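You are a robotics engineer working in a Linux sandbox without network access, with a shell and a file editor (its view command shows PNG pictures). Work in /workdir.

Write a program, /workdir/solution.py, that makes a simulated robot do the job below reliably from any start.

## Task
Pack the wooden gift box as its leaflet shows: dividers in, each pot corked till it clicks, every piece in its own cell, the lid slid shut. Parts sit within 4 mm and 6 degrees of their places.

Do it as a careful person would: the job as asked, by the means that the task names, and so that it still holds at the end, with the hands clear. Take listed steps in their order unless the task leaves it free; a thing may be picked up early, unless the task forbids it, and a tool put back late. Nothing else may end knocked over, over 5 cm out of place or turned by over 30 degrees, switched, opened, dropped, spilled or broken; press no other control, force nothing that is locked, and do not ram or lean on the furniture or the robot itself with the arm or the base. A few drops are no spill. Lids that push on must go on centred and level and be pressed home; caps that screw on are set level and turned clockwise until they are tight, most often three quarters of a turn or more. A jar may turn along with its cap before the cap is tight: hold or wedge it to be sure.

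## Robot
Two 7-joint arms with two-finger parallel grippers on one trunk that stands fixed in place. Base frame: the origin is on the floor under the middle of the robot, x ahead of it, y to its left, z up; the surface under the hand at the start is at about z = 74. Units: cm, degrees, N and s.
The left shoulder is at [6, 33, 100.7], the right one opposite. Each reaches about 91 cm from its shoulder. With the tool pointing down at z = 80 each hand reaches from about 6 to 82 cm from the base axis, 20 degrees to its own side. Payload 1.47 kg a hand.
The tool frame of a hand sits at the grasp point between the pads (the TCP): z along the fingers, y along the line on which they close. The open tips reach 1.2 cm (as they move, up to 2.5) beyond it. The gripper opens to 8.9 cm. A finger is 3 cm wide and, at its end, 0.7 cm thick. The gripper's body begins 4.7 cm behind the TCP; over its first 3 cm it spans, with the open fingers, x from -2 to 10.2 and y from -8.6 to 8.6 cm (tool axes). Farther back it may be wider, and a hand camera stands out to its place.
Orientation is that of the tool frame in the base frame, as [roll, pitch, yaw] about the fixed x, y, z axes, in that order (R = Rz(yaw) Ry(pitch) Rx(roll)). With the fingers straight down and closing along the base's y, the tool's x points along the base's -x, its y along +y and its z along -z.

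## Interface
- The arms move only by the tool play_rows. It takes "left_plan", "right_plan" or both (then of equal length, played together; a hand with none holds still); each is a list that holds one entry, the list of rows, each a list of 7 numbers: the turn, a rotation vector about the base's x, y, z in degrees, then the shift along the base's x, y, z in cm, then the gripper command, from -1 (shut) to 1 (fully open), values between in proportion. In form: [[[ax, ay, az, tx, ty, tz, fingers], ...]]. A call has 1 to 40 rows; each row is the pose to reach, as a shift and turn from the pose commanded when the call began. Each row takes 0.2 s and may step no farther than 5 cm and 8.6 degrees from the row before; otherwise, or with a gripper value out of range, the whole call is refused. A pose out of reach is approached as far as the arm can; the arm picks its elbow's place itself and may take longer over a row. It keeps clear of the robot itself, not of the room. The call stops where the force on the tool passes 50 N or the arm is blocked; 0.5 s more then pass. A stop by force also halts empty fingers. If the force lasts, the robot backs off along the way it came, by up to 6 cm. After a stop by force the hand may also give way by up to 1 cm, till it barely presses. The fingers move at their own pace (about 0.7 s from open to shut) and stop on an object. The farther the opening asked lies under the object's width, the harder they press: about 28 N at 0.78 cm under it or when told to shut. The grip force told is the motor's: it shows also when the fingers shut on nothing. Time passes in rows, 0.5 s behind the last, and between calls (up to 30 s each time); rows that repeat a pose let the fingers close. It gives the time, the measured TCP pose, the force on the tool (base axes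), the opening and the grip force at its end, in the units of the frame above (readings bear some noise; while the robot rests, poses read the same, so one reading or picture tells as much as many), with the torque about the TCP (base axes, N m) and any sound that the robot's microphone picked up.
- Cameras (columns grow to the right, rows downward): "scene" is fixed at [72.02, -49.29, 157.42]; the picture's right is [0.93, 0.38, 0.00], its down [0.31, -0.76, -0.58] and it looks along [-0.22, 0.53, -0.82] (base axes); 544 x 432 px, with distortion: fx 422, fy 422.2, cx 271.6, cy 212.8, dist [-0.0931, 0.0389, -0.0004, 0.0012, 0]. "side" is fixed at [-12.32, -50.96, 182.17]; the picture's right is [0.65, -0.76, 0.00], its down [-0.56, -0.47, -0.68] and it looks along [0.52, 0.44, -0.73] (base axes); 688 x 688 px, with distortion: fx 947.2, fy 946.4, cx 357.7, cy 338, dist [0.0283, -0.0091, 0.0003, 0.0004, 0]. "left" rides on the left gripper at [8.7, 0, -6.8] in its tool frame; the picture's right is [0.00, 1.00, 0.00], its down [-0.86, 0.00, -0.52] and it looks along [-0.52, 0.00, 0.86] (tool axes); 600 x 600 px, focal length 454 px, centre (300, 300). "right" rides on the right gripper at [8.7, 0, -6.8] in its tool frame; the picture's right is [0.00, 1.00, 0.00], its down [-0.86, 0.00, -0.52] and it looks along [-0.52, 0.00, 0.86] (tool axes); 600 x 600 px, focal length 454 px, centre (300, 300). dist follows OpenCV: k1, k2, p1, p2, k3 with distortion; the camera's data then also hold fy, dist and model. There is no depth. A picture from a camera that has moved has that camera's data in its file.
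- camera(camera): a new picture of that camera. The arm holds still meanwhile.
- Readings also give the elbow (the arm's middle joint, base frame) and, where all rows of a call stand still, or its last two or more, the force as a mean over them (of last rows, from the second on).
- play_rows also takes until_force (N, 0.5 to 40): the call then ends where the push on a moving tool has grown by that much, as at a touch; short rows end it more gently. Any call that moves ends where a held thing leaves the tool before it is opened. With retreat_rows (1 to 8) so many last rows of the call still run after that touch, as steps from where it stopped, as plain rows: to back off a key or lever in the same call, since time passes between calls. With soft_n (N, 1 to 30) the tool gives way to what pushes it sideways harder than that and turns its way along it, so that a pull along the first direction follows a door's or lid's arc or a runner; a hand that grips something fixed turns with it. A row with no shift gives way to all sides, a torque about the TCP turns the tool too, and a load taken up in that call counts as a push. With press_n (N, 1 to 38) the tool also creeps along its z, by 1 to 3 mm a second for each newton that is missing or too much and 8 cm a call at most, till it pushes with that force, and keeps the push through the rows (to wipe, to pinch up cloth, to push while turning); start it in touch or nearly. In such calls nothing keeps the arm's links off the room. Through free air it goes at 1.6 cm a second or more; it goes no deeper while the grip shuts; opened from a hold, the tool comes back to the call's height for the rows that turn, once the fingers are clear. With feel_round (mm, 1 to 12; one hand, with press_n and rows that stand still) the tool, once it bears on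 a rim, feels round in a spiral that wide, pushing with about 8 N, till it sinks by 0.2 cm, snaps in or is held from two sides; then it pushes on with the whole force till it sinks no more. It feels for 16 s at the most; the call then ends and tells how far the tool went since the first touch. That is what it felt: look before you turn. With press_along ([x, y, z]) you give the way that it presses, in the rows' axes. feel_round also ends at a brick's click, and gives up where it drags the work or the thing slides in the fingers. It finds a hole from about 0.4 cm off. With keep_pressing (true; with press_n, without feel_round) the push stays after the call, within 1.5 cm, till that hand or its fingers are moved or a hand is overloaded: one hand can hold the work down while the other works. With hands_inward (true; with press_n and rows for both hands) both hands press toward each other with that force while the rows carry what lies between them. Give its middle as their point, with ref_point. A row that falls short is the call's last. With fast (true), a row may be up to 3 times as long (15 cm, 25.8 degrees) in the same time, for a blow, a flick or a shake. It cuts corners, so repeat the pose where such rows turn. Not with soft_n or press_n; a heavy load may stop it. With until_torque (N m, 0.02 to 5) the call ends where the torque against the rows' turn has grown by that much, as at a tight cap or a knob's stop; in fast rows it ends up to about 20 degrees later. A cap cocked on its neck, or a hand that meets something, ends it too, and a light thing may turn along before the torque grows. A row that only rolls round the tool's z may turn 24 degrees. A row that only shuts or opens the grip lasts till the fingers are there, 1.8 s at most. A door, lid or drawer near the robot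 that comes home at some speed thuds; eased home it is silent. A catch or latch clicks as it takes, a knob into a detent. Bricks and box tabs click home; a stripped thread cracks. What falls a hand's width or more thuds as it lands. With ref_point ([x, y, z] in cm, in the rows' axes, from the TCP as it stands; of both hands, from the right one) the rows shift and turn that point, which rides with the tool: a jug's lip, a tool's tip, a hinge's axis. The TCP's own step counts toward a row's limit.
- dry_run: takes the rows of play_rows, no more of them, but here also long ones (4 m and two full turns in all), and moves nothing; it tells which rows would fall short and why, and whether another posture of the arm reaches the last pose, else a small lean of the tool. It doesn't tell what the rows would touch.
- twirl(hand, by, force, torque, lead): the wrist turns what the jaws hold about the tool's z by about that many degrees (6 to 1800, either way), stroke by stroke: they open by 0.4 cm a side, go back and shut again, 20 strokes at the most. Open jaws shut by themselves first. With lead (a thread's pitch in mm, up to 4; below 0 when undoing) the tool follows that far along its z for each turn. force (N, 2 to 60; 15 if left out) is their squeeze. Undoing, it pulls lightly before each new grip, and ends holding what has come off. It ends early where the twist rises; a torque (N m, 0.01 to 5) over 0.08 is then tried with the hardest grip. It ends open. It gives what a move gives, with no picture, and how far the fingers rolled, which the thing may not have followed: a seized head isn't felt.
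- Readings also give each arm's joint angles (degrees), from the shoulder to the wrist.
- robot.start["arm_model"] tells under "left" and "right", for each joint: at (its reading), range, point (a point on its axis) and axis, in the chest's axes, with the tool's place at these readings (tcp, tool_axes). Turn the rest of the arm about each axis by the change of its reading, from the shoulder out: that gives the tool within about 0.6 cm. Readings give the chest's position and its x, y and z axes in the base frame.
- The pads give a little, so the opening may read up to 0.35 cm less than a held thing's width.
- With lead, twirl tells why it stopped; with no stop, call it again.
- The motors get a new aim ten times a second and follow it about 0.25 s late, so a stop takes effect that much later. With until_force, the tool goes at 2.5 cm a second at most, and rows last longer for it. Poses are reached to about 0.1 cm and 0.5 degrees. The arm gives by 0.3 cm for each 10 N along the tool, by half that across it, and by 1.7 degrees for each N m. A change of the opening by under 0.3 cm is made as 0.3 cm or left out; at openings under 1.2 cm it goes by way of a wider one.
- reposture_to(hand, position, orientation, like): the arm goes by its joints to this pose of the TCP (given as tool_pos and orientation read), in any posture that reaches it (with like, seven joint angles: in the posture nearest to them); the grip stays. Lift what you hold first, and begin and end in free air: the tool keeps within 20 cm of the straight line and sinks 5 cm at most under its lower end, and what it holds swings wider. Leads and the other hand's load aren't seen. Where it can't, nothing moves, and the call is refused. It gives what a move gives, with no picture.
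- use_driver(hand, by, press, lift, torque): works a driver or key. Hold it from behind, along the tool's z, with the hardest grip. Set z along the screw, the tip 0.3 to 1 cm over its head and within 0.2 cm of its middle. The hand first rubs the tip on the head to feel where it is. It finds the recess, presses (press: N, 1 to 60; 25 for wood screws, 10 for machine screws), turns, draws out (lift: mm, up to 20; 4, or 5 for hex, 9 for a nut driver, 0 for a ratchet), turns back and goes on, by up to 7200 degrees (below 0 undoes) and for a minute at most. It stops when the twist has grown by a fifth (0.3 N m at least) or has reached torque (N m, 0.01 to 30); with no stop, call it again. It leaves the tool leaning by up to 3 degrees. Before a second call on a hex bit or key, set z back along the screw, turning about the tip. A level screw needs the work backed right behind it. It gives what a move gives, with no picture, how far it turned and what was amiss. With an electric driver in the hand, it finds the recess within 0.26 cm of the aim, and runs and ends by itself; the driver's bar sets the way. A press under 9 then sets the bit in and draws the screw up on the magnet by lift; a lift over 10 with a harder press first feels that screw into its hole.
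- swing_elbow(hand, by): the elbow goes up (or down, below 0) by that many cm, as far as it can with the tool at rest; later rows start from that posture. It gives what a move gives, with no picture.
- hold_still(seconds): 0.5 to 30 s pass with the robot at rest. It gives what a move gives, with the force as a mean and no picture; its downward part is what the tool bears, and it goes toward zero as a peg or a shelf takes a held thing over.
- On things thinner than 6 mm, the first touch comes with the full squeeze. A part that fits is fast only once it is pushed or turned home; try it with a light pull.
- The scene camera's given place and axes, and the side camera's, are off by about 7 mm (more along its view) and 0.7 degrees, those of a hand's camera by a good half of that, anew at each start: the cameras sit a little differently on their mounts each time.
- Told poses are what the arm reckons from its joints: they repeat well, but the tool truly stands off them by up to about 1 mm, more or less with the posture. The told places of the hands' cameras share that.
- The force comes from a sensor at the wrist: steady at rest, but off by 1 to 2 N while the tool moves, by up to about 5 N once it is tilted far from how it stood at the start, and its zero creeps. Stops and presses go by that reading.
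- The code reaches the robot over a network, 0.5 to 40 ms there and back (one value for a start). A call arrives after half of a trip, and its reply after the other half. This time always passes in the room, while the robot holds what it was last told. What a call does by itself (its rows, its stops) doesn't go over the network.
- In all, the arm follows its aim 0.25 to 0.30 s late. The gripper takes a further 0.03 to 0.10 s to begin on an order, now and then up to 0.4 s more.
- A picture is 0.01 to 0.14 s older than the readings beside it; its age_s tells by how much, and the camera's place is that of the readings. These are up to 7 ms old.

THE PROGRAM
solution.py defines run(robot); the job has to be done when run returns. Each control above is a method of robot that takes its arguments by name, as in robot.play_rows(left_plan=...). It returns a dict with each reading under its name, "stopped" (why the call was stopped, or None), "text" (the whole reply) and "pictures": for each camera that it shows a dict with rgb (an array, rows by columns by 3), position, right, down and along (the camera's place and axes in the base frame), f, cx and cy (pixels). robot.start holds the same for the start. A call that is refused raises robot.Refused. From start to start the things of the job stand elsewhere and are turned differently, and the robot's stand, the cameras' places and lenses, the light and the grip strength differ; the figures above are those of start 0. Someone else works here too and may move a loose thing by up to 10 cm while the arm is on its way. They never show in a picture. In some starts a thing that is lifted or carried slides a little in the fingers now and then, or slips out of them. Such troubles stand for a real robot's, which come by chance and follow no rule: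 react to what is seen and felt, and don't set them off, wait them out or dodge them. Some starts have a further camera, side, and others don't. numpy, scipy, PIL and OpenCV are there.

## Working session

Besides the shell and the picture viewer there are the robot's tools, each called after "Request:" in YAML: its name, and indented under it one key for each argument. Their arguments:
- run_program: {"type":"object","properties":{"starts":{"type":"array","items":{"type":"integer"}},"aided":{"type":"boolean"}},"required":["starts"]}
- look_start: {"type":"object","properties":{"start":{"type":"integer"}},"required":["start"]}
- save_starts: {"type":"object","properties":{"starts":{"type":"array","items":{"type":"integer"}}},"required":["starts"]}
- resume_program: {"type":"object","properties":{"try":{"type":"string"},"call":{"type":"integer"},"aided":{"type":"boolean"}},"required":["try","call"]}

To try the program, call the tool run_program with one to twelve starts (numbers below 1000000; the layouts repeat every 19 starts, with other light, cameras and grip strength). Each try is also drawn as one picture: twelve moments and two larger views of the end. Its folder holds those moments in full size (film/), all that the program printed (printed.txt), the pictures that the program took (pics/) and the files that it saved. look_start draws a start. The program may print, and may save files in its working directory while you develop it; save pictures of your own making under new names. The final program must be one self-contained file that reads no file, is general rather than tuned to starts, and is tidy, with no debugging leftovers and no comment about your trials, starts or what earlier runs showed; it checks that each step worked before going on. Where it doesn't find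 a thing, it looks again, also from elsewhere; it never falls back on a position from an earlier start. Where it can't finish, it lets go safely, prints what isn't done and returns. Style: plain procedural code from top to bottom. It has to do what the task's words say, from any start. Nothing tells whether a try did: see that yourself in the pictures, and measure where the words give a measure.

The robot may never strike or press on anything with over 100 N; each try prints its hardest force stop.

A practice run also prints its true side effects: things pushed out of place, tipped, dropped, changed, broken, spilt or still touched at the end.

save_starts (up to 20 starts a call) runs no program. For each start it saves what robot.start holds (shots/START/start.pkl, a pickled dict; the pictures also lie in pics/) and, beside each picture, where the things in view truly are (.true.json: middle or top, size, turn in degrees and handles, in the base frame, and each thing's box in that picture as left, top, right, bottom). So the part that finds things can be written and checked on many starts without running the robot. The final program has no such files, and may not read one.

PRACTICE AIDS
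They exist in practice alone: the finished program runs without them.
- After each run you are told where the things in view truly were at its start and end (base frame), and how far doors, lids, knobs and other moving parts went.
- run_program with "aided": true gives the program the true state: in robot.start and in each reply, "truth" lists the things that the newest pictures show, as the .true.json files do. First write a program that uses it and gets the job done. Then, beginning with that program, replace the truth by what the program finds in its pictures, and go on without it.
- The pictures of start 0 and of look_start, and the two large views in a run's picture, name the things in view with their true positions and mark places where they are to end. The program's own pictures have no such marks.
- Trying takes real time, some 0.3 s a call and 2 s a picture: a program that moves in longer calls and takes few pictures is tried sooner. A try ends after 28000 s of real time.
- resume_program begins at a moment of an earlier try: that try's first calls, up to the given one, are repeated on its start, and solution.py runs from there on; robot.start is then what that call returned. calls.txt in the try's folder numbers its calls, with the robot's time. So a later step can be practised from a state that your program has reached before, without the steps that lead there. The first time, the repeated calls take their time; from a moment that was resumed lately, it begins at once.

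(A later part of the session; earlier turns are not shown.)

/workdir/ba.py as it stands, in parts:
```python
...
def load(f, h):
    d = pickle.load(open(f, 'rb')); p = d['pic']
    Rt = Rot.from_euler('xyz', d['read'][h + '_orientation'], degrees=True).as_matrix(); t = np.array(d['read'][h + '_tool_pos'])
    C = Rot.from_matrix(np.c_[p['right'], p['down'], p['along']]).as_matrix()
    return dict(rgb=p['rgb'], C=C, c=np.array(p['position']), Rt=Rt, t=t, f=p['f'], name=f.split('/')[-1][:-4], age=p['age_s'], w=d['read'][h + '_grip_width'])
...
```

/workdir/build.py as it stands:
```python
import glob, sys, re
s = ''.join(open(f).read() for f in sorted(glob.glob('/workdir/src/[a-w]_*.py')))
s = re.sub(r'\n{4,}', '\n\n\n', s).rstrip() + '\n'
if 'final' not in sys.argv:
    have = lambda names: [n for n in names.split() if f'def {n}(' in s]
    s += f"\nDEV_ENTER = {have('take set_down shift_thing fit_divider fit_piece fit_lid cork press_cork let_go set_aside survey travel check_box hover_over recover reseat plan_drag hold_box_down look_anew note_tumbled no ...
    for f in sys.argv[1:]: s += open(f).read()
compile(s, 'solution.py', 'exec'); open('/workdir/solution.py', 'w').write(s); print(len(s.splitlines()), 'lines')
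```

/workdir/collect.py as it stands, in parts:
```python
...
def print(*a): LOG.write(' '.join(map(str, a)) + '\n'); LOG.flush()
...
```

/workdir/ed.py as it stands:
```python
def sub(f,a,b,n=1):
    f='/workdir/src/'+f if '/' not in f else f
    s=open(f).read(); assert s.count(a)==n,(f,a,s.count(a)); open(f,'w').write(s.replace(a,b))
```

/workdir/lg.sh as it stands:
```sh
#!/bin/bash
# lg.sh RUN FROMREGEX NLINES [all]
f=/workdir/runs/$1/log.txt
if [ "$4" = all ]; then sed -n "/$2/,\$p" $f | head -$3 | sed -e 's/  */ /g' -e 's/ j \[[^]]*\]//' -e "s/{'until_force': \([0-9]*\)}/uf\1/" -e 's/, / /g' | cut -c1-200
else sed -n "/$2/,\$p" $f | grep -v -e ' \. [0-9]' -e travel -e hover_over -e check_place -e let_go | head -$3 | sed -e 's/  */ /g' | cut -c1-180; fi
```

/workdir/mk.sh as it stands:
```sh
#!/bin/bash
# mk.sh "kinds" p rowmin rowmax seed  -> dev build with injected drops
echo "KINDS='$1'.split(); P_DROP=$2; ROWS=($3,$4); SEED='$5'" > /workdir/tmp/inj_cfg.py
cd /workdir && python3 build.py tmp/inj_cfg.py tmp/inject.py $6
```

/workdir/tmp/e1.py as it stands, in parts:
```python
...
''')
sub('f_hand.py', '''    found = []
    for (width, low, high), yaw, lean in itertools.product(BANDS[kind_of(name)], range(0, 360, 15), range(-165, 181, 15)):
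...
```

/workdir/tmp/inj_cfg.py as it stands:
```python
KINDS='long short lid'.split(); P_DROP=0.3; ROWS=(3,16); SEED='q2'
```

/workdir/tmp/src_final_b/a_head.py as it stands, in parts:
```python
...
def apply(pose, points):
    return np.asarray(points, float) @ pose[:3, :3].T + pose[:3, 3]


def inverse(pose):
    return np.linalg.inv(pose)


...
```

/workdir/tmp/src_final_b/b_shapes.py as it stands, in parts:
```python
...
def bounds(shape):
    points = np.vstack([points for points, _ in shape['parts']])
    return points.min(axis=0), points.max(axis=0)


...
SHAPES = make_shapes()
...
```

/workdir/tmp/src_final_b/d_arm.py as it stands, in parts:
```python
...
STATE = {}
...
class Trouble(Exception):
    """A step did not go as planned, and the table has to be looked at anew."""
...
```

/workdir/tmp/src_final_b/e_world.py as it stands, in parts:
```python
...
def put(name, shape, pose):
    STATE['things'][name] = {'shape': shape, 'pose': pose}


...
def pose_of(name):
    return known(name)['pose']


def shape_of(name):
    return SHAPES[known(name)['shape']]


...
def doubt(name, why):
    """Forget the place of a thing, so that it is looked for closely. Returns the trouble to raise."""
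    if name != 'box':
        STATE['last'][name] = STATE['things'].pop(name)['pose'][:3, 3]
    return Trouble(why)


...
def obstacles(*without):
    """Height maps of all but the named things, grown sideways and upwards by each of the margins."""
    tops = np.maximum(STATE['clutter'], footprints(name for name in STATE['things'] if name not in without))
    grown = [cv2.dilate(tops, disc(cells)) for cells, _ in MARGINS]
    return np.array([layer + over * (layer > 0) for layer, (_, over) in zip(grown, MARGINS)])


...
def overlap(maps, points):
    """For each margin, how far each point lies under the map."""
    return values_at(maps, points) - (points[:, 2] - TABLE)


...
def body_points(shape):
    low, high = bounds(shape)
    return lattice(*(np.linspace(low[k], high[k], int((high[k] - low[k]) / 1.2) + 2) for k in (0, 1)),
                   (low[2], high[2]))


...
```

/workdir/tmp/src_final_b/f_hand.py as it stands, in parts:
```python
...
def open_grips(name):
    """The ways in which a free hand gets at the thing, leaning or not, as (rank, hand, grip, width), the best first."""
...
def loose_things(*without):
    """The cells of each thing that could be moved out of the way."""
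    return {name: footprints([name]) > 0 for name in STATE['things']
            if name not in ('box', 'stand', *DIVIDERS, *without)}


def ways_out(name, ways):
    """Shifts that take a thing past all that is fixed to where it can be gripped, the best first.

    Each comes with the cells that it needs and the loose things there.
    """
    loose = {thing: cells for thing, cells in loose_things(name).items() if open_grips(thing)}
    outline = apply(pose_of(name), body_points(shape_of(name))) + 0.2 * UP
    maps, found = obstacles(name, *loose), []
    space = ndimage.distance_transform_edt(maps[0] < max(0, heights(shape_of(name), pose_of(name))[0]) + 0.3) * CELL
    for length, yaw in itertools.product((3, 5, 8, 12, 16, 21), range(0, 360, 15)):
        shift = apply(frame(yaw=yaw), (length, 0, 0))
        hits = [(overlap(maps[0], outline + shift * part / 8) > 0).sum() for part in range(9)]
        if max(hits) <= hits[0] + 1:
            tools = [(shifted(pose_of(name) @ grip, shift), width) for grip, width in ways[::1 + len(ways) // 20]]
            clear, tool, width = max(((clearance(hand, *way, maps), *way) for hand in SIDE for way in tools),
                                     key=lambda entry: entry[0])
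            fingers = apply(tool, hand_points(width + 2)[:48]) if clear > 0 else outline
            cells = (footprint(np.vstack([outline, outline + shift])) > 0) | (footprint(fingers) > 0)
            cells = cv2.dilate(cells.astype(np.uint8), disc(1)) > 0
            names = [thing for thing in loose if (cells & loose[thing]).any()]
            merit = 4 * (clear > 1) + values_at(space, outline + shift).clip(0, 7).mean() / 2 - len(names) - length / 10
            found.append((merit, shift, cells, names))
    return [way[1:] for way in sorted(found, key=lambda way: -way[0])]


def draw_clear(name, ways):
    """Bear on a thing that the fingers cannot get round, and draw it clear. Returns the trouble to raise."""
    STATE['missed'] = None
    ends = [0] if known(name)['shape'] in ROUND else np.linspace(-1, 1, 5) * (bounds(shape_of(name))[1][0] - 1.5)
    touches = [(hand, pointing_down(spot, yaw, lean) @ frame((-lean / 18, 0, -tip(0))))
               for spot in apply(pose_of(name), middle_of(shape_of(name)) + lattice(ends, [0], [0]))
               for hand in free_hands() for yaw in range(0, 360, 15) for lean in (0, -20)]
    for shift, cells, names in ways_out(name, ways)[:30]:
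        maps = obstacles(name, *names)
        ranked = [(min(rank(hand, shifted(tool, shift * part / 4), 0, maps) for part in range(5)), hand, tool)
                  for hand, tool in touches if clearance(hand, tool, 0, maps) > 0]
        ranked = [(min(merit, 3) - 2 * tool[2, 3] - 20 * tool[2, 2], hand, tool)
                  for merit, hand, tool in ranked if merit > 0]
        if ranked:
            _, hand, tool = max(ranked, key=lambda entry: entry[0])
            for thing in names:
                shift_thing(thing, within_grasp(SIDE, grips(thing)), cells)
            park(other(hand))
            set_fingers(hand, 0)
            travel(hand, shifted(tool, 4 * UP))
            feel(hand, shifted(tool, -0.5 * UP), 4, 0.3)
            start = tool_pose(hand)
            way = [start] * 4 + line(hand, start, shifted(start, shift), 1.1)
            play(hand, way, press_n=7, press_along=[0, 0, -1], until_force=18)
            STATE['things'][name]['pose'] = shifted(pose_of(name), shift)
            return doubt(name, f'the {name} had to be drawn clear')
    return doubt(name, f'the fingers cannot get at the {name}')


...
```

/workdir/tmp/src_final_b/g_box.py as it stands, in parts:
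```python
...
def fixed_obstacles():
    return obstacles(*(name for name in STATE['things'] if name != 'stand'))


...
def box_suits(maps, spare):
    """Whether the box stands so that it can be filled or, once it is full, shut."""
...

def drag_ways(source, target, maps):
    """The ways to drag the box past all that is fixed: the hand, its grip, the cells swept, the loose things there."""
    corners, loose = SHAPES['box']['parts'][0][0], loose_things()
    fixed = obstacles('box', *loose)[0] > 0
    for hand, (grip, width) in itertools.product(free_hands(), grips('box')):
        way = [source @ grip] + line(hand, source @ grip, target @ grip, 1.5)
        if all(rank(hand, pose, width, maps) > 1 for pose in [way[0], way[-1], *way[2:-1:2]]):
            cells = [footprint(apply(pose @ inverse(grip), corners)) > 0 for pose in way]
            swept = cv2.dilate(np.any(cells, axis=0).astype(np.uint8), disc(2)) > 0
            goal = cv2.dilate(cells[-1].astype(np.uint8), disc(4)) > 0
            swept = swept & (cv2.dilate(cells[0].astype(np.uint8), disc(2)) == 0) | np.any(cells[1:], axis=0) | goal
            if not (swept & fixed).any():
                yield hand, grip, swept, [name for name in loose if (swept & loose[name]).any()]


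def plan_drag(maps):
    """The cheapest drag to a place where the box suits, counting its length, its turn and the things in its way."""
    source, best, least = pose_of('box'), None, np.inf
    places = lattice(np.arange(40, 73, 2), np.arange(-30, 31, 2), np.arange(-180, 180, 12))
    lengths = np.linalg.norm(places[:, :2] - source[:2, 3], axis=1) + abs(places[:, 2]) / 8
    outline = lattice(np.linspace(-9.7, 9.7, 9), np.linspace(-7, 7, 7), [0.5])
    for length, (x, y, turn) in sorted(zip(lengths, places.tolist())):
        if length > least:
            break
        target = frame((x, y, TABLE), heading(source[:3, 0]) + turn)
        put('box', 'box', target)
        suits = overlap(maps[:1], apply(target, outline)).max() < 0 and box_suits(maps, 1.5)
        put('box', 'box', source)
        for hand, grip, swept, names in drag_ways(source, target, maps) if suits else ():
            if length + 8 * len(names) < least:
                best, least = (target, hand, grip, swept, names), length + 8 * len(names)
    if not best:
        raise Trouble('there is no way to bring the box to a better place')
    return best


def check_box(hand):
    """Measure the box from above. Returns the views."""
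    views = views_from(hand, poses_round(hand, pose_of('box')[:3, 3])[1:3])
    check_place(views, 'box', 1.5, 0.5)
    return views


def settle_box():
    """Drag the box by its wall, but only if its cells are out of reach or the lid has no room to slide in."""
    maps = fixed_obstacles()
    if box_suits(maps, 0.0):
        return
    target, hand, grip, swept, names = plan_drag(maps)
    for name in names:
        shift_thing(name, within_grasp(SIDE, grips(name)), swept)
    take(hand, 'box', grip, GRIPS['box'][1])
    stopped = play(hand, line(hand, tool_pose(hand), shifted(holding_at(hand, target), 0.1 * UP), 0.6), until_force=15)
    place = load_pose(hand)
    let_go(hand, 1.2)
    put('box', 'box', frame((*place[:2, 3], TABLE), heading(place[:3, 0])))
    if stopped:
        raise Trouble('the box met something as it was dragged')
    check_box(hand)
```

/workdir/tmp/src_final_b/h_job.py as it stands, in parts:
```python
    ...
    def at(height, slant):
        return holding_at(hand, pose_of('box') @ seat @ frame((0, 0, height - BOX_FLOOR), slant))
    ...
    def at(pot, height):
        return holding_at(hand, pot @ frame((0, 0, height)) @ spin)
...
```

```bash
cd /workdir && cat src/d_arm.py; cat tmp/res_cfg.py tmp/res.py
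```

```text
# ---------------------------------------------------------------- the arms

STATE = {}
OPEN = 8.9
HIGH = TABLE + 17


class Trouble(Exception):
    """A step did not go as planned, and the table has to be looked at anew."""


def call(control, **arguments):
    """Use one of the robot's moving controls, and note its readings and any sound."""
    reply = getattr(STATE['robot'], control)(**arguments)
    STATE['reply'] = reply
    STATE['heard'] += str(reply.get('heard') or '')
    return reply


def tool_pose(hand):
    roll, pitch, yaw = STATE['reply'][hand + '_orientation']
    return frame(STATE['reply'][hand + '_tool_pos'], yaw, pitch, roll)


def width_of(hand):
    return STATE['reply'][hand + '_grip_width']


def other(hand):
    return 'right' if hand == 'left' else 'left'


def free_hands():
    return [hand for hand in SIDE if hand not in STATE['held']]


def pointing_down(position, yaw, lean=0.0):
    """A tool pose. At yaw 0 the camera is on the robot's side; a positive lean lowers the camera's side."""
    return frame(position, yaw, 180 - lean)


def raised(pose, height):
    return shifted(pose, max(0.0, height - pose[2, 3]) * UP)


def from_shoulder(hand, point):
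    return np.array([point[0] - 6, point[1] - 33 * SIDE[hand]])


def wrist_roll(hand, pose):
    """The tool's yaw against the line from the shoulder, 0 to 360. The last joint cannot pass through 0."""
    return (heading(pose[:3, 1]) - 90 - heading(from_shoulder(hand, pose[:3, 3]))) % 360


def slack(hand, pose):
    """How far the arm is from its limits and from the other shoulder at this pose; below 0 it is out of reach."""
    wrist = pose[:3, 3] - 24.7 * pose[:3, 2]
    apart = np.linalg.norm(from_shoulder(other(hand), wrist))
    wrist -= (6, 33 * SIDE[hand], 100.7)
    along = wrist @ pose[:3, 2]
    stretch = np.hypot(np.sqrt(wrist @ wrist - along ** 2) - 7.6, along)
    return min(62.6 - stretch, stretch - 20, apart - 21, 162 - abs(wrist_roll(hand, pose) - 180))


def reaches(hand, pose, spare=0.0):
    """Whether the arm gets to this pose from above: not bent back on itself, nor like a pose that it has refused."""
    high, outward = raised(pose, HIGH), from_shoulder(hand, pose[:3, 3])
    return (min(slack(hand, pose), slack(hand, high)) >= spare and pose[:2, 2] @ outward > -0.62 * np.hypot(*outward)
            and not any(arm == hand and is_near(high, refused, 12, 20) for arm, refused in STATE['refused']))


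def unreached(hand, target):
    """Remember a pose that the arm did not get to. Returns the trouble to raise."""
    STATE['refused'].append((hand, raised(target, HIGH)))
    return Trouble(f'the {hand} arm found no way to its goal')


def upright_posture(hand, pose):
    """Joint angles with the arm in a vertical plane and the elbow on top."""
    wrist = pose[:3, 3] - 24.7 * pose[:3, 2]
    out, rise = np.linalg.norm(from_shoulder(hand, wrist)) - 7.6, wrist[2] - 100.7
    upper, lower, span = 29.77, 35.12, min(np.hypot(out, rise), 64.0)
    lift = np.degrees(np.arctan2(out, rise) - np.arccos((upper ** 2 + span ** 2 - lower ** 2) / (2 * upper * span)))
    bend = 180 - np.degrees(np.arccos((upper ** 2 + lower ** 2 - span ** 2) / (2 * upper * lower)))
    shoulder, elbow = lift - 10.2, bend + 22.9
    angles = (-SIDE[hand] * heading(from_shoulder(hand, wrist)), shoulder, 0, elbow, 0, 180 - shoulder - elbow,
              SIDE[hand] * (wrist_roll(hand, pose) - 180))
    return [float(angle) for angle in angles]


def line(hand, start, end, stride=4.0):
    """Poses along the straight way from start to end, turning the way round that the last joint allows."""
    swing = heading(end[:3, 1]) - heading(start[:3, 1])
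    bearing = heading(from_shoulder(hand, end[:3, 3])) - heading(from_shoulder(hand, start[:3, 3]))
    swing += 360 * round((wrist_roll(hand, end) - wrist_roll(hand, start) + bearing - swing) / 360)
    swing = np.array([0, 0, swing, 0, 0, 0])
    rest = step_between(start, nudged(end, -swing))
    turn = abs(swing[2]) + np.linalg.norm(rest[:3])
    count = int(max(np.linalg.norm(rest[3:]) / stride, turn / min(7.0, 6 * stride))) + 1
    return [nudged(nudged(start, rest * k / count), swing * k / count) for k in range(1, count + 1)]


def check_load(hand):
    load = STATE['held'].get(hand)
    if load and width_of(hand) < load['width'] - min(0.4, load['width'] / 2):
        del STATE['held'][hand]
        STATE['last'][load['name']] = tool_pose(hand)[:3, 3]
        raise Trouble(f"the {load['name']} slipped out of the fingers")


def play(hand, poses, **options):
    """Move through the poses. Returns whether the move was stopped."""
    base, fingers = tool_pose(hand), 2 * STATE['opening'][hand] / OPEN - 1
    for first in range(0, len(poses), 24):
        batch = poses[first:first + 24]
        rows = [[*map(float, step_between(base, pose)), float(fingers)] for pose in batch]
        stopped = call('play_rows', **{hand + '_plan': [rows]}, **options)['stopped']
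        check_load(hand)
        if stopped:
            return True
        base = batch[-1]
    return False


def go(hand, target, stride=0.5):
    """Move to a near target, ready to stop at a touch, and make up for what the move fell short."""
    for _ in range(3):
        if is_near(tool_pose(hand), target, 0.12, 0.6):
            return
        if play(hand, line(hand, tool_pose(hand), target, stride) + [target], until_force=12):
            raise Trouble(f'the {hand} hand was stopped on its way')
    if distance(tool_pose(hand), target) > 1:
        raise unreached(hand, target)
    if not is_near(tool_pose(hand), target, 0.4, 2):
        raise Trouble(f'the {hand} hand fell short of its goal')


def feel(hand, target, force=6.0, stride=0.35):
    """Move towards the target until something is touched. Returns how much of the way is left."""
    start = tool_pose(hand)
    play(hand, line(hand, start, target, stride), until_force=force)
    return (target - tool_pose(hand))[:3, 3] @ (target - start)[:3, 3] / distance(start, target)


def set_fingers(hand, width):
    if width != STATE['opening'][hand]:
        STATE['opening'][hand] = width
        play(hand, [tool_pose(hand)])


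def rise(hand, height=HIGH, stride=4.0):
    for _ in range(3):
        pose = tool_pose(hand)
        if pose[2, 3] < height - 0.3:
            play(hand, line(hand, pose, raised(pose, height), stride))


def swing(hand, target):
    """Move by the joints to the target. Returns whether the arm found a way."""
    orientation = Rotation.from_matrix(target[:3, :3]).as_euler('xyz', degrees=True)
    try:
        call('reposture_to', hand=hand, position=target[:3, 3].tolist(), orientation=orientation.tolist(),
             like=upright_posture(hand, target))
    except STATE['robot'].Refused:
        return False
    check_load(hand)
    return True


def swing_to(hand, target):
    """Take the hand to a pose high over the table, if need be by way of the middle of its own side."""
    rise(hand, HIGH + 6 * (hand in STATE['held']))
    halfway = pointing_down((50, 18 * SIDE[hand], TABLE + 28), 180)
    if not (swing(hand, target) or swing(hand, halfway) and swing(hand, target)):
        raise unreached(hand, target)


def park(hand):
    rest = pointing_down((30, 50 * SIDE[hand], TABLE + 30), 75 * SIDE[hand])
    if distance(tool_pose(hand), rest) > 2:
        swing_to(hand, rest)

STOP_AT_PIECES = True
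RESUMES = {686.6: ('032_start345/s025.pkl',) * 2}
def fit_divider(name): raise SystemError('recovered')

# resume from a pickled state: RESUMES = {time: (v/s pkl, s pkl for clutter)}
_orig_look = look_anew
def look_anew():
    if not _N.get('loaded'):
        _N['loaded'] = 1; robot = STATE['robot']
        RES = ['/workdir/runs/' + p for p in RESUMES[min(RESUMES, key=lambda t: abs(t - robot.start['time']))]]
        STATE.update(pickle.load(open(RES[1], 'rb'))); st = pickle.load(open(RES[0], 'rb')); STATE.update(st.get('state', st))
        STATE.update(robot=robot, reply=robot.start); STATE.setdefault('refused', [])
        _N['run'] = RES[0]
    _orig_look()
_offs = [(0.35, 0), (0, 0.35), (-0.45, 0), (0.3, -0.3)]
_take2 = take
def take(hand, name, grip, width):
    _take2(hand, name, grip, width)
    if '317' in _N['run'] and name.startswith('cork') and _offs:
        STATE['held'][hand]['grip'] = STATE['held'][hand]['grip'] @ frame((*_offs.pop(0), 0))
_fit_piece = fit_piece
def fit_piece(name):
    if STOP_AT_PIECES: raise SystemError('corks done')
    _fit_piece(name)
```

```bash
cd /workdir && python3 - <<'E'
exec(open('/workdir/ed.py').read())
sub('f_hand.py', '''def ways_out(name, ways):''', '''def movable_things(*without):
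    """Those of the loose things that a free hand gets at."""
    return {name: cells for name, cells in loose_things(*without).items() if open_grips(name)}


def ways_out(name, ways):''')
sub('f_hand.py', '''    loose = {thing: cells for thing, cells in loose_things(name).items() if open_grips(thing)}
''', '''    loose = movable_things(name)
''')
sub('f_hand.py', '''    return doubt(name, f'the fingers cannot get at the {name}')
''', '''    return draw_box_away(name)
''')
sub('g_box.py', '''def drag_ways(source, target, maps):
    """The ways to drag the box past all that is fixed: the hand, its grip, the cells swept, the loose things there."""
    corners, loose = SHAPES['box']['parts'][0][0], loose_things()
    fixed = obstacles('box', *loose)[0] > 0
''', '''def drag_ways(source, target, maps, loose):
    """The ways to drag the box past all that is fixed: the hand, its grip, the cells swept, the loose things there."""
    corners, fixed = SHAPES['box']['parts'][0][0], obstacles('box', *loose)[0] > 0
''')
sub('g_box.py', '''def plan_drag(maps):''', '''def plan_drag(suits, maps, loose):''')
sub('g_box.py', '''        suits = overlap(maps[:1], apply(target, outline)).max() < 0 and box_suits(maps, 1.5)
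        put('box', 'box', source)
        for hand, grip, swept, names in drag_ways(source, target, maps) if suits else ():''', '''        good = overlap(maps[:1], apply(target, outline)).max() < 0 and suits()
        put('box', 'box', source)
        for hand, grip, swept, names in drag_ways(source, target, maps, loose) if good else ():''')
sub('g_box.py', '''def settle_box():
    """Drag the box by its wall, but only if its cells are out of reach or the lid has no room to slide in."""
    maps = fixed_obstacles()
    if box_suits(maps, 0.0):
        return
    target, hand, grip, swept, names = plan_drag(maps)
''', '''def drag_box(suits, maps, loose):
    """Clear the way, and drag the box by its wall to a place where it suits."""
    target, hand, grip, swept, names = plan_drag(suits, maps, loose)
''')
sub('g_box.py', '''        raise Trouble('the box met something as it was dragged')
    check_box(hand)
''', '''        raise Trouble('the box met something as it was dragged')
    check_box(hand)


def settle_box():
    """Move the box, but only if its cells are out of reach or the lid has no room to slide in."""
    maps = fixed_obstacles()
    if not box_suits(maps, 0.0):
        drag_box(lambda: box_suits(maps, 1.5), maps, loose_things())


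def gaps_to_box(name):
    """How far each point of a thing lies outside the box, seen from above."""
    points = apply(inverse(pose_of('box')) @ pose_of(name), body_points(shape_of(name)))
    return (abs(points) - bounds(SHAPES['box'])[1])[:, :2].max(axis=1)


def draw_box_away(name):
    """Drag the box off a thing that is hemmed in beside it. Returns the trouble to raise."""
    if gaps_to_box(name).min() > 4 or gaps_to_box(name).max() < 0:
        return doubt(name, f'the fingers cannot get at the {name}')
    loose = movable_things(name)
    drag_box(lambda: gaps_to_box(name).min() > 8, obstacles('box', *loose), loose)
    return doubt(name, f'the box had to be drawn away from the {name}')
''')
sub('/workdir/build.py', 'draw_clear start_lid', 'draw_clear draw_box_away start_lid')
E
python3 build.py
```

```text
2157 lines
```

Request:
run_program:
  starts: [401]
  aided: true

```text
start 401: the program ran to its end; ended at 757 s after 417 calls; force stops 0; side effects: none; picture: runs/039_start401/film.png
truly, at the start (base frame, cm): gift box middle [62.4, 15.6, 77.7], turned 101.0 degrees; long divider middle [56.5, 34.1, 76.1], turned 0.0 degrees; short divider middle [56.5, 30.5, 76.1], turned 0.0 degrees; short divider middle [56.5, 26.9, 76.1], turned 0.0 degrees; red pot middle [37.6, -15.0, 76.2], turned -11.0 degrees; green pot middle [39.7, 2.6, 76.2], turned 88.0 degrees; purple pot middle [39.6, 32.9, 76.2], turned -41.0 degrees; yellow pot middle [39.3, 11.5, 76.2], turned 13.0 degrees; brass burner middle [45.0, -8.2, 76.8], turned -61.0 degrees; match holder middle [48.4, 7.9, 76.8], turned -59.0 degrees; sliding lid middle [59.5, -13.4, 75.0], turned -104.0 degrees; cork middle [45.9, -21.2, 75.0], turned -180.0 degrees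; cork middle [45.2, 23.4, 75.0], turned 119.0 degrees; cork middle [51.5, 0.5, 75.0], turned -107.0 degrees; cork middle [37.4, -25.7, 75.0], turned 30.0 degrees; sandal packet middle [43.5, 45.5, 75.1], turned -87.0 degrees
truly, at the end (base frame, cm): gift box middle [60.1, 12.0, 77.7], turned 101.0 degrees; long divider middle [60.1, 12.0, 76.3], turned 101.0 degrees; short divider middle [60.6, 9.4, 76.3], turned -169.0 degrees; short divider middle [59.6, 14.6, 76.3], turned -169.0 degrees; red pot middle [58.6, 6.3, 76.8], turned 47.0 degrees; green pot middle [56.6, 16.7, 76.8], turned 39.0 degrees; purple pot middle [61.7, 17.7, 76.8], turned -131.0 degrees; yellow pot middle [63.9, 7.3, 76.8], turned -67.0 degrees; brass burner middle [62.7, 12.4, 77.4], turned -108.0 degrees; match holder middle [57.4, 11.4, 77.4], turned -138.0 degrees; sliding lid middle [60.1, 12.2, 81.6], turned 101.0 degrees; cork middle [58.6, 6.3, 79.4], turned -121.0 degrees; cork middle [63.9, 7.3, 79.4], turned 39.0 degrees; cork middle [56.6, 16.7, 79.4], turned 175.0 degrees; cork middle [61.7, 17.7, 79.4], turned 129.0 degrees; filling plate middle [37.0, -57.0, 74.5], turned -90.0 degrees
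The box is packed and shut.
VERDICT ok worst 0.19
```

```bash
cd /workdir && sed -n 136,148p runs/039_start401/calls.txt; ./lg.sh 039_start401 "fit_divider second" 30 all; ls runs/039_start401/*.pkl | tr '\n' ' ' | sed 's/runs.039_start401.//g'; grep -n "RESUMES" -r tmp/*.py | head
```

```text
136 229.7 s play_rows
137 229.7 s camera
138 232.3 s play_rows
139 235.0 s play_rows
140 237.4 s play_rows
141 238.6 s play_rows
142 239.9 s play_rows
143 245.5 s play_rows
144 247.2 s play_rows
145 247.3 s camera
146 250.8 s play_rows
147 251.7 s play_rows
148 252.5 s play_rows
 216.3 fit_divider second short divider
 216.3 take left second short divider [0.00 -0.00 3.69 y-180.0 t0.0] 0.30
 217.3 . 129 play l 1 [62.46 11.38 85.50 y11.3 t0.2] w 1.59 F [0.1 -0.5 0.4] M [0.06 0.0 -0.01] 
 217.3 travel left [56.54 26.82 87.00 y-225.0 t0.0]
 218.3 . 130 play l 2 [62.41 11.40 90.97 y11.3 t0.2] w 1.59 F [0.3 -0.4 0.2] M [0.06 0.03 0.0] 
 221.0 . 131 repo l [56.56 26.92 91.04 y-225.0 t0.3] w 1.59 F [0.3 -0.7 0.1] M [0.1 0.02 -0.01] 
 223.5 . 132 play l 10 uf12 [56.49 26.76 86.99 y-225.1 t0.2] w 1.59 F [0.1 -0.1 0.0] M [0.02 0.0 0.0] 
 223.5 pic 28 left
 223.5 travel left [56.54 26.82 87.00 y-135.0 t0.0]
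 224.6 . 134 play l 2 [56.47 26.69 90.99 y-225.1 t0.3] w 1.59 F [0.2 -0.1 0.2] M [0.0 0.03 0.0] 
 227.1 . 135 repo l [56.55 26.85 91.07 y-134.8 t0.1] w 1.59 F [0.1 -0.2 0.8] M [0.03 0.0 0.01] 
 229.7 . 136 play l 10 uf12 [56.53 26.81 86.92 y-134.9 t0.1] w 1.59 F [-0.1 -0.1 -0.1] M [0.02 -0.01 -0.02] 
 229.7 pic 29 left
 229.7 fit ['short'] ([56.51 26.83 74.40 y-0.0 t0.0] 0.72) moved [ 0. -0.03 0.01 0. ] err [ 0.01 -0.07 0. ] -0.0
 229.7 check_place . second short divider 0.60 0.30 -> 0.04
 229.7 travel left [56.51 26.83 82.39 y-180.0 t0.0]
 232.3 . 138 play l 9 [56.55 26.81 86.95 y-180.3 t0.2] w 1.59 F [0.2 -0.2 0.3] M [0.02 0.02 -0.02] 
 235.0 . 139 play l 11 uf12 [56.48 26.86 82.40 y-180.2 t0.2] w 1.59 F [0.0 -0.3 0.2] M [0.04 0.0 0.0] 
 237.4 . 140 play l 9 {'until_force': 6.0} [56.52 26.84 78.09 y-179.7 t0.4] w 1.59 F [0.3 0.0 0.0] M [0.0 0.03 0.0] 
 237.4 feel left [56.51 26.83 78.09 y-180.0 t0.0] -> -0.00
 238.6 . 141 play l 1 [56.52 26.84 78.10 y-179.7 t0.4] w 0.28 F [0.1 0.0 0.2] M [0.02 0.0 0.0] 
 239.9 . 142 play l 4 [56.51 26.80 80.54 y-179.7 t0.4] w 0.28 F [0.3 -0.3 -0.3] M [0.06 0.04 0.01] 
 239.9 hover_over left box . 0.33
 239.9 travel left [63.55 5.64 87.38 y11.1 t0.0]
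 245.5 . 143 play l 24 [62.17 9.83 87.40 y44.7 t0.0] w 0.28 F [0.1 -0.2 -0.3] M [0.03 0.02 0.0] 
 247.2 . 144 play l 6 [63.56 5.69 87.41 y11.1 t0.3] w 0.28 F [0.1 -0.1 0.0] M [0.0 -0.01 0.0] 
 247.2 pic 30 left
 247.2 HELD short divider [0.04 0.01 0.01] tilt 1 yaw -0.1
 247.2 fit ['box'] ([61.87 13.95 74.00 y-258.9 t0.0] 0.84) moved [ 0.01 -0.04 0.03 0. ] err [-0.03 0.05 0.04] 0.1
 247.2 check_place . box -> 0.05
end.pkl s016.pkl v001.pkl v002.pkl v003.pkl v004.pkl v005.pkl v006.pkl v007.pkl v008.pkl v009.pkl v010.pkl v011.pkl v012.pkl v013.pkl v014.pkl v015.pkl v016.pkl v017.pkl v018.pkl v019.pkl v020.pkl v021.pkl v022.pkl v023.pkl v024.pkl v025.pkl v026.pkl v027.pkl v028.pkl v029.pkl v030.pkl v031.pkl v032.pkl v033.pkl v034.pkl v035.pkl v036.pkl v037.pkl v038.pkl v039.pkl v040.pkl v041.pkl v042.pkl v043.pkl v044.pkl v045.pkl v046.pkl v047.pkl v048.pkl v049.pkl v050.pkl v051.pkl v052.pkl v053.pkl v054.pkl v055.pkl v056.pkl v057.pkl v058.pkl v059.pkl v060.pkl v061.pkl v062.pkl v063.pkl v064.pkl v065.pkl v066.pkl v067.pkl v068.pkl v069.pkl v070.pkl v071.pkl v072.pkl v073.pkl v074.pkl v075.pkl tmp/res.py:2:# resume from a pickled state: RESUMES = {time: (v/s pkl, s pkl for clutter)}
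tmp/res.py:7:        RES = ['/workdir/runs/' + p for p in RESUMES[min(RESUMES, key=lambda t: abs(t - robot.start['time']))]]
tmp/res_cfg.py:2:RESUMES = {686.6: ('032_start345/s025.pkl',) * 2}
```

```bash
cd /workdir && cat > tmp/res_cfg.py <<'E'

STOP_AT_PIECES = False
RESUMES = {242.6: ('039_start401/v029.pkl', '039_start401/s016.pkl')}
LOST = 'second short divider'
E
cat > tmp/res.py <<'E'

# resume from a pickled state: RESUMES = {time: (v/s pkl, s pkl for clutter)}
_orig_look = look_anew
def look_anew():
    if not _N.get('loaded'):
        _N['loaded'] = 1; robot = STATE['robot']
        RES = ['/workdir/runs/' + p for p in RESUMES[min(RESUMES, key=lambda t: abs(t - robot.start['time']))]]
        STATE.update(pickle.load(open(RES[1], 'rb'))); st = pickle.load(open(RES[0], 'rb')); STATE.update(st.get('state', st))
        STATE.update(robot=robot, reply=robot.start); STATE.setdefault('refused', [])
        if LOST: doubt(LOST, '')
    _orig_look()
_cork = cork
def cork(name):
    if STOP_AT_PIECES: raise SystemError('dividers done')
    _cork(name)
E
sed -i 's/STOP_AT_PIECES = False/STOP_AT_PIECES = True/' tmp/res_cfg.py; python3 build.py tmp/res_cfg.py tmp/res.py
```

```text
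2176 lines
```

Request:
resume_program:
  try: "038_start401"
  call: 144
  aided: true

```text
start 401: the program ran to its end; ended at 654 s after 204 calls; force stops 0; side effects: none; picture: runs/040_start401/film.png
truly, at the start (base frame, cm): gift box middle [62.4, 15.6, 77.7], turned 101.0 degrees; long divider middle [56.5, 34.1, 76.1], turned 0.0 degrees; short divider middle [56.5, 30.5, 76.1], turned 0.0 degrees; short divider middle [56.5, 26.9, 76.1], turned 0.0 degrees; red pot middle [37.6, -15.0, 76.2], turned -11.0 degrees; green pot middle [39.7, 2.6, 76.2], turned 88.0 degrees; purple pot middle [39.6, 32.9, 76.2], turned -41.0 degrees; yellow pot middle [39.3, 11.5, 76.2], turned 13.0 degrees; brass burner middle [45.0, -8.2, 76.8], turned -61.0 degrees; match holder middle [48.4, 7.9, 76.8], turned -59.0 degrees; sliding lid middle [59.5, -13.4, 75.0], turned -104.0 degrees; cork middle [45.9, -21.2, 75.0], turned -180.0 degrees; cork middle [45.2, 23.4, 75.0], turned 119.0 degrees; cork middle [51.5, 0.5, 75.0], turned -107.0 degrees; cork middle [37.4, -25.7, 75.0], turned 30.0 degrees; sandal packet middle [43.5, 45.5, 75.1], turned -87.0 degrees
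truly, at the end (base frame, cm): gift box middle [61.9, 6.1, 77.7], turned 113.0 degrees; long divider middle [61.9, 6.1, 76.3], turned 113.0 degrees; short divider middle [63.0, 3.6, 76.3], turned -157.0 degrees; short divider middle [60.9, 8.5, 76.3], turned -157.0 degrees; red pot middle [37.6, -15.0, 76.2], turned -11.0 degrees; green pot middle [39.7, 2.6, 76.2], turned 88.0 degrees; purple pot middle [39.6, 32.9, 76.2], turned -41.0 degrees; yellow pot middle [39.3, 11.5, 76.2], turned 13.0 degrees; brass burner middle [45.0, -8.2, 76.8], turned -61.0 degrees; match holder middle [48.4, 7.9, 76.8], turned -59.0 degrees; sliding lid middle [59.3, -14.4, 75.0], turned -165.0 degrees; cork middle [45.9, -21.2, 75.0], turned -180.0 degrees; cork middle [45.2, 23.4, 75.0], turned 119.0 degrees; cork middle [51.5, 0.5, 75.0], turned -107.0 degrees; cork middle [37.4, -25.7, 75.0], turned 30.0 degrees; gift box leaflet middle [83.0, 4.2, 87.3], turned -93.0 degrees
Looking again: the box had to be drawn away from the second short divider.
Looking again: the second short divider had to be drawn clear.
Traceback (most recent call last):
  File "solution.py", line 2134, in run
    try: _run(robot)
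         ~~~~^^^^^^^
  File "solution.py", line 2039, in run
    next_step()
    ~~~~~~~~~^^
  File "solution.py", line 2020, in next_step
    cork(pots[0])
    ~~~~^^^^^^^^^
  File "solution.py", line 2175, in cork
    if STOP_AT_PIECES: raise SystemError('dividers done')
                       ^^^^^^^^^^^^^^^^^^^^^^^^^^^^^^^^^^
SystemError: dividers done
```

```bash
cd /workdir; ./lg.sh 040_start401 "look_anew" 200 | grep -v -e " pic " | cut -c1-170 | head -90
```

```text
 241.5 look_anew
 242.6 survey
 270.8 find box (61.9 13.9 101) 0.86 (61.9 13.9 101) 0.86
 270.8 find lid (59.5 -13.6 -104) 0.89 (59.9 -12.0 76) 0.72
 270.8 seek_flat . second short divider 0.52
 293.3 TUMBLED at [56.4 20.8 74.15] score 0.86 tilt 90 c [56.26 22.25 75.68]
 293.3 TUMBLED at [56.4 22.4 74.15] score 0.86 tilt 90 c [56.26 22.25 75.68]
 293.3 TUMBLED at [56.54 26.82 76.15] score 0.17 tilt 82 c [58.24 25.26 78.14]
 293.3 note_divider . second short divider [56.20 22.39 75.68 y10.1 t89.6]
 293.3 THINGS stand:57,30,0.0,t0 box:62,14,0.0,t0 lid:59,-14,0.0,t0 red pot:38,-15,0.0,t0 green pot:40,3,0.0,t0 burner:45,-8,0.0,t0 match holder:48,8,0.0,t0 yellow pot:39
 293.3 right_divider second short divider
 293.3 draw_clear second short divider .
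 293.3 draw_box_away second short divider
 293.3 plan_drag . . .
 293.3 shift_thing lid . .
 293.3 take right lid [7.60 0.00 2.95 y-90.0 t0.0] 1.60
 338.5 fit ['lid'] ([59.49 -13.51 74.00 y-103.7 t0.0] 0.70) moved [-0.01 0.01 0.06 0. ]
 342.2 feel right [57.68 -20.89 76.95 y-193.7 t0.0] -> 0.03
 343.3 set_down right [59.20 -14.40 74.00 y-165.0 t0.0]
 350.1 feel right [51.85 -16.32 76.71 y-255.0 t0.0] 5 0.20 -> 0.27
 352.4 take left box [-0.00 5.60 8.73 y0.0 t0.0] 0.90
 365.3 fit ['box'] ([61.84 13.89 74.00 y-259.3 t0.0] 0.82) moved [ 0. -0.03 0.01 0. ]
 367.8 feel left [56.34 12.85 82.73 y-259.3 t0.0] -> -0.04
 377.0 check_box left
 383.6 fit ['box'] ([61.99 6.03 74.00 y-247.4 t0.0] 0.93) moved [-0.05 -0.01 -0.07 0. ]
 383.6 TROUBLE the box had to be drawn away from the second short divider
 383.6 look_anew
 383.6 survey
 413.2 find box (62.0 6.0 113) 0.94 (62.0 6.0 113) 0.94
 413.2 find lid (59.2 -14.4 -165) 0.88 (60.8 -14.0 15) 0.68
 413.2 seek_flat . second short divider 0.52
 438.7 TUMBLED at [56.4 22.4 74.15] score 0.95 tilt 90 c [56.28 22.28 75.63]
 438.7 TUMBLED at [56.54 26.82 76.15] score 0.16 tilt 122 c [56.84 25.04 78.66]
 438.7 note_divider . second short divider [56.22 22.42 75.63 y18.9 t89.9]
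 438.7 THINGS stand:57,30,0.0,t0 box:62,6,0.0,t0 lid:59,-14,0.0,t0 red pot:38,-15,0.0,t0 green pot:40,3,0.0,t0 burner:45,-8,0.0,t0 match holder:48,8,0.0,t0 yellow pot:39,
 438.7 right_divider second short divider
 438.7 draw_clear second short divider .
 475.9 feel left [57.95 22.94 77.50 y15.0 t0.0] 4 0.30 -> 2.35
 479.3 TROUBLE the second short divider had to be drawn clear
 479.3 look_anew
 482.6 survey
 511.9 find box (62.0 6.0 113) 0.95 (62.0 6.0 113) 0.95
 511.9 find lid (59.2 -14.4 -165) 0.88 (60.8 -14.0 15) 0.68
 511.9 seek_flat . second short divider 0.52
 534.0 TUMBLED at [56. 20.4 74.15] score 0.89 tilt 177 c [55.76 20.25 74.15] true short divider 90 err [-0.04 -0.05 0.05]
 534.0 TUMBLED at [55.6 21.2 74.15] score 0.89 tilt 177 c [55.76 20.25 74.15] true short divider 90 err [-0.04 -0.05 0.05]
 534.0 note_divider . second short divider [55.75 20.26 74.30 y-158.4 t3.2]
 534.0 THINGS stand:57,30,0.0,t0 box:62,6,0.0,t0 lid:59,-14,0.0,t0 red pot:38,-15,0.0,t0 green pot:40,3,0.0,t0 burner:45,-8,0.0,t0 match holder:48,8,0.0,t0 yellow pot:39,
 534.0 right_divider second short divider
 534.0 shift_thing second short divider .
 534.0 take left second short divider [-4.30 -0.00 2.41 y-180.0 t0.0] 3.40
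 562.3 fit ['short flat'] ([55.79 20.23 74.00 y21.5 t0.0] 0.91) moved [-0.03 0.03 -0.01 0. ] err [-0.01 -0.07 0.05] -0.5
 565.2 feel left [51.79 18.65 76.41 y-158.5 t0.0] -> 0.00
 566.2 feel left [51.85 18.63 75.81 y-158.7 t0.1] 4 0.20 -> 0.55
 567.2 set_down left [51.20 17.60 74.00 y15.0 t0.0]
 573.4 feel left [47.10 16.50 76.17 y-165.0 t0.0] 5 0.20 -> 0.32
 575.7 take right second short divider [-4.30 -0.00 2.41 y-180.0 t0.0] 3.40
 592.6 fit ['short flat'] ([51.17 17.59 74.00 y15.2 t0.0] 0.92) moved [ 0.19 -0.03 -0.01 0. ] err [-0.03 -0.01 0.05] 0.2
 594.6 feel right [47.02 16.46 76.41 y-164.8 t0.0] -> -0.02
 595.8 feel right [46.96 16.50 75.79 y-165.1 t0.2] 4 0.20 -> 0.58
 597.3 hand_over right
 619.2 fit_divider second short divider
 625.8 HELD short divider [0.08 0.01 0.13] tilt 0 yaw 0.2
 625.8 fit ['box'] ([61.95 6.02 74.00 y-247.4 t0.0] 0.90) moved [-0.07 -0.03 -0. 0. ] err [-0.05 -0.08 0.04] -0.4
 625.8 reseat left [56.97 3.41 81.48 y-67.4 t0.0]
 629.9 feel left [57.78 1.47 84.67 y-247.4 t0.0] 10 0.20 -> 0.63
 633.8 HELD short divider [0.03 0. 0.1 ] tilt 0 yaw -0.4
 633.8 fit ['box'] ([61.96 6.05 74.00 y-247.3 t0.0] 0.93) moved [0.06 0.01 0.02 0. ] err [-0.04 -0.05 0.04] -0.3
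 637.3 feel left [59.44 7.02 82.49 y44.7 t0.0] 4 -> -0.01
 642.1 feel left [59.00 7.68 80.54 y22.7 t0.0] 6 0.25 -> -0.04
 651.6 feel left [59.02 7.69 79.87 y22.4 t0.2] 10 0.25 -> 0.53
 653.7 Traceback (most recent call last):
 File "solution.py", line 2134, in run
 try: _run(robot)
 ~~~~^^^^^^^
 File "solution.py", line 2039, in run
 next_step()
 ~~~~~~~~~^^
 File "solution.py", line 2020, in next_step
 cork(pots[0])
 ~~~~^^^^^^^^^
 File "solution.py", line 2175, in cork
 if STOP_AT_PIECES: raise SystemError('dividers done')
 ^^^^^^^^^^^^^^^^^^^^^^^^^^^^^^^^^^
SystemError: dividers done

 653.7 END cpu 106.88083936599999
```

```bash
cd /workdir; cat > tmp/stop.py <<'E'

def cork(name):
    print('DIVIDERS DONE'); STATE['packed'] += ['x'] * 10
def _verdict(robot): pass
E
./mk.sh "long short" 0.55 4 34 q tmp/stop.py
```

```text
2188 lines
```

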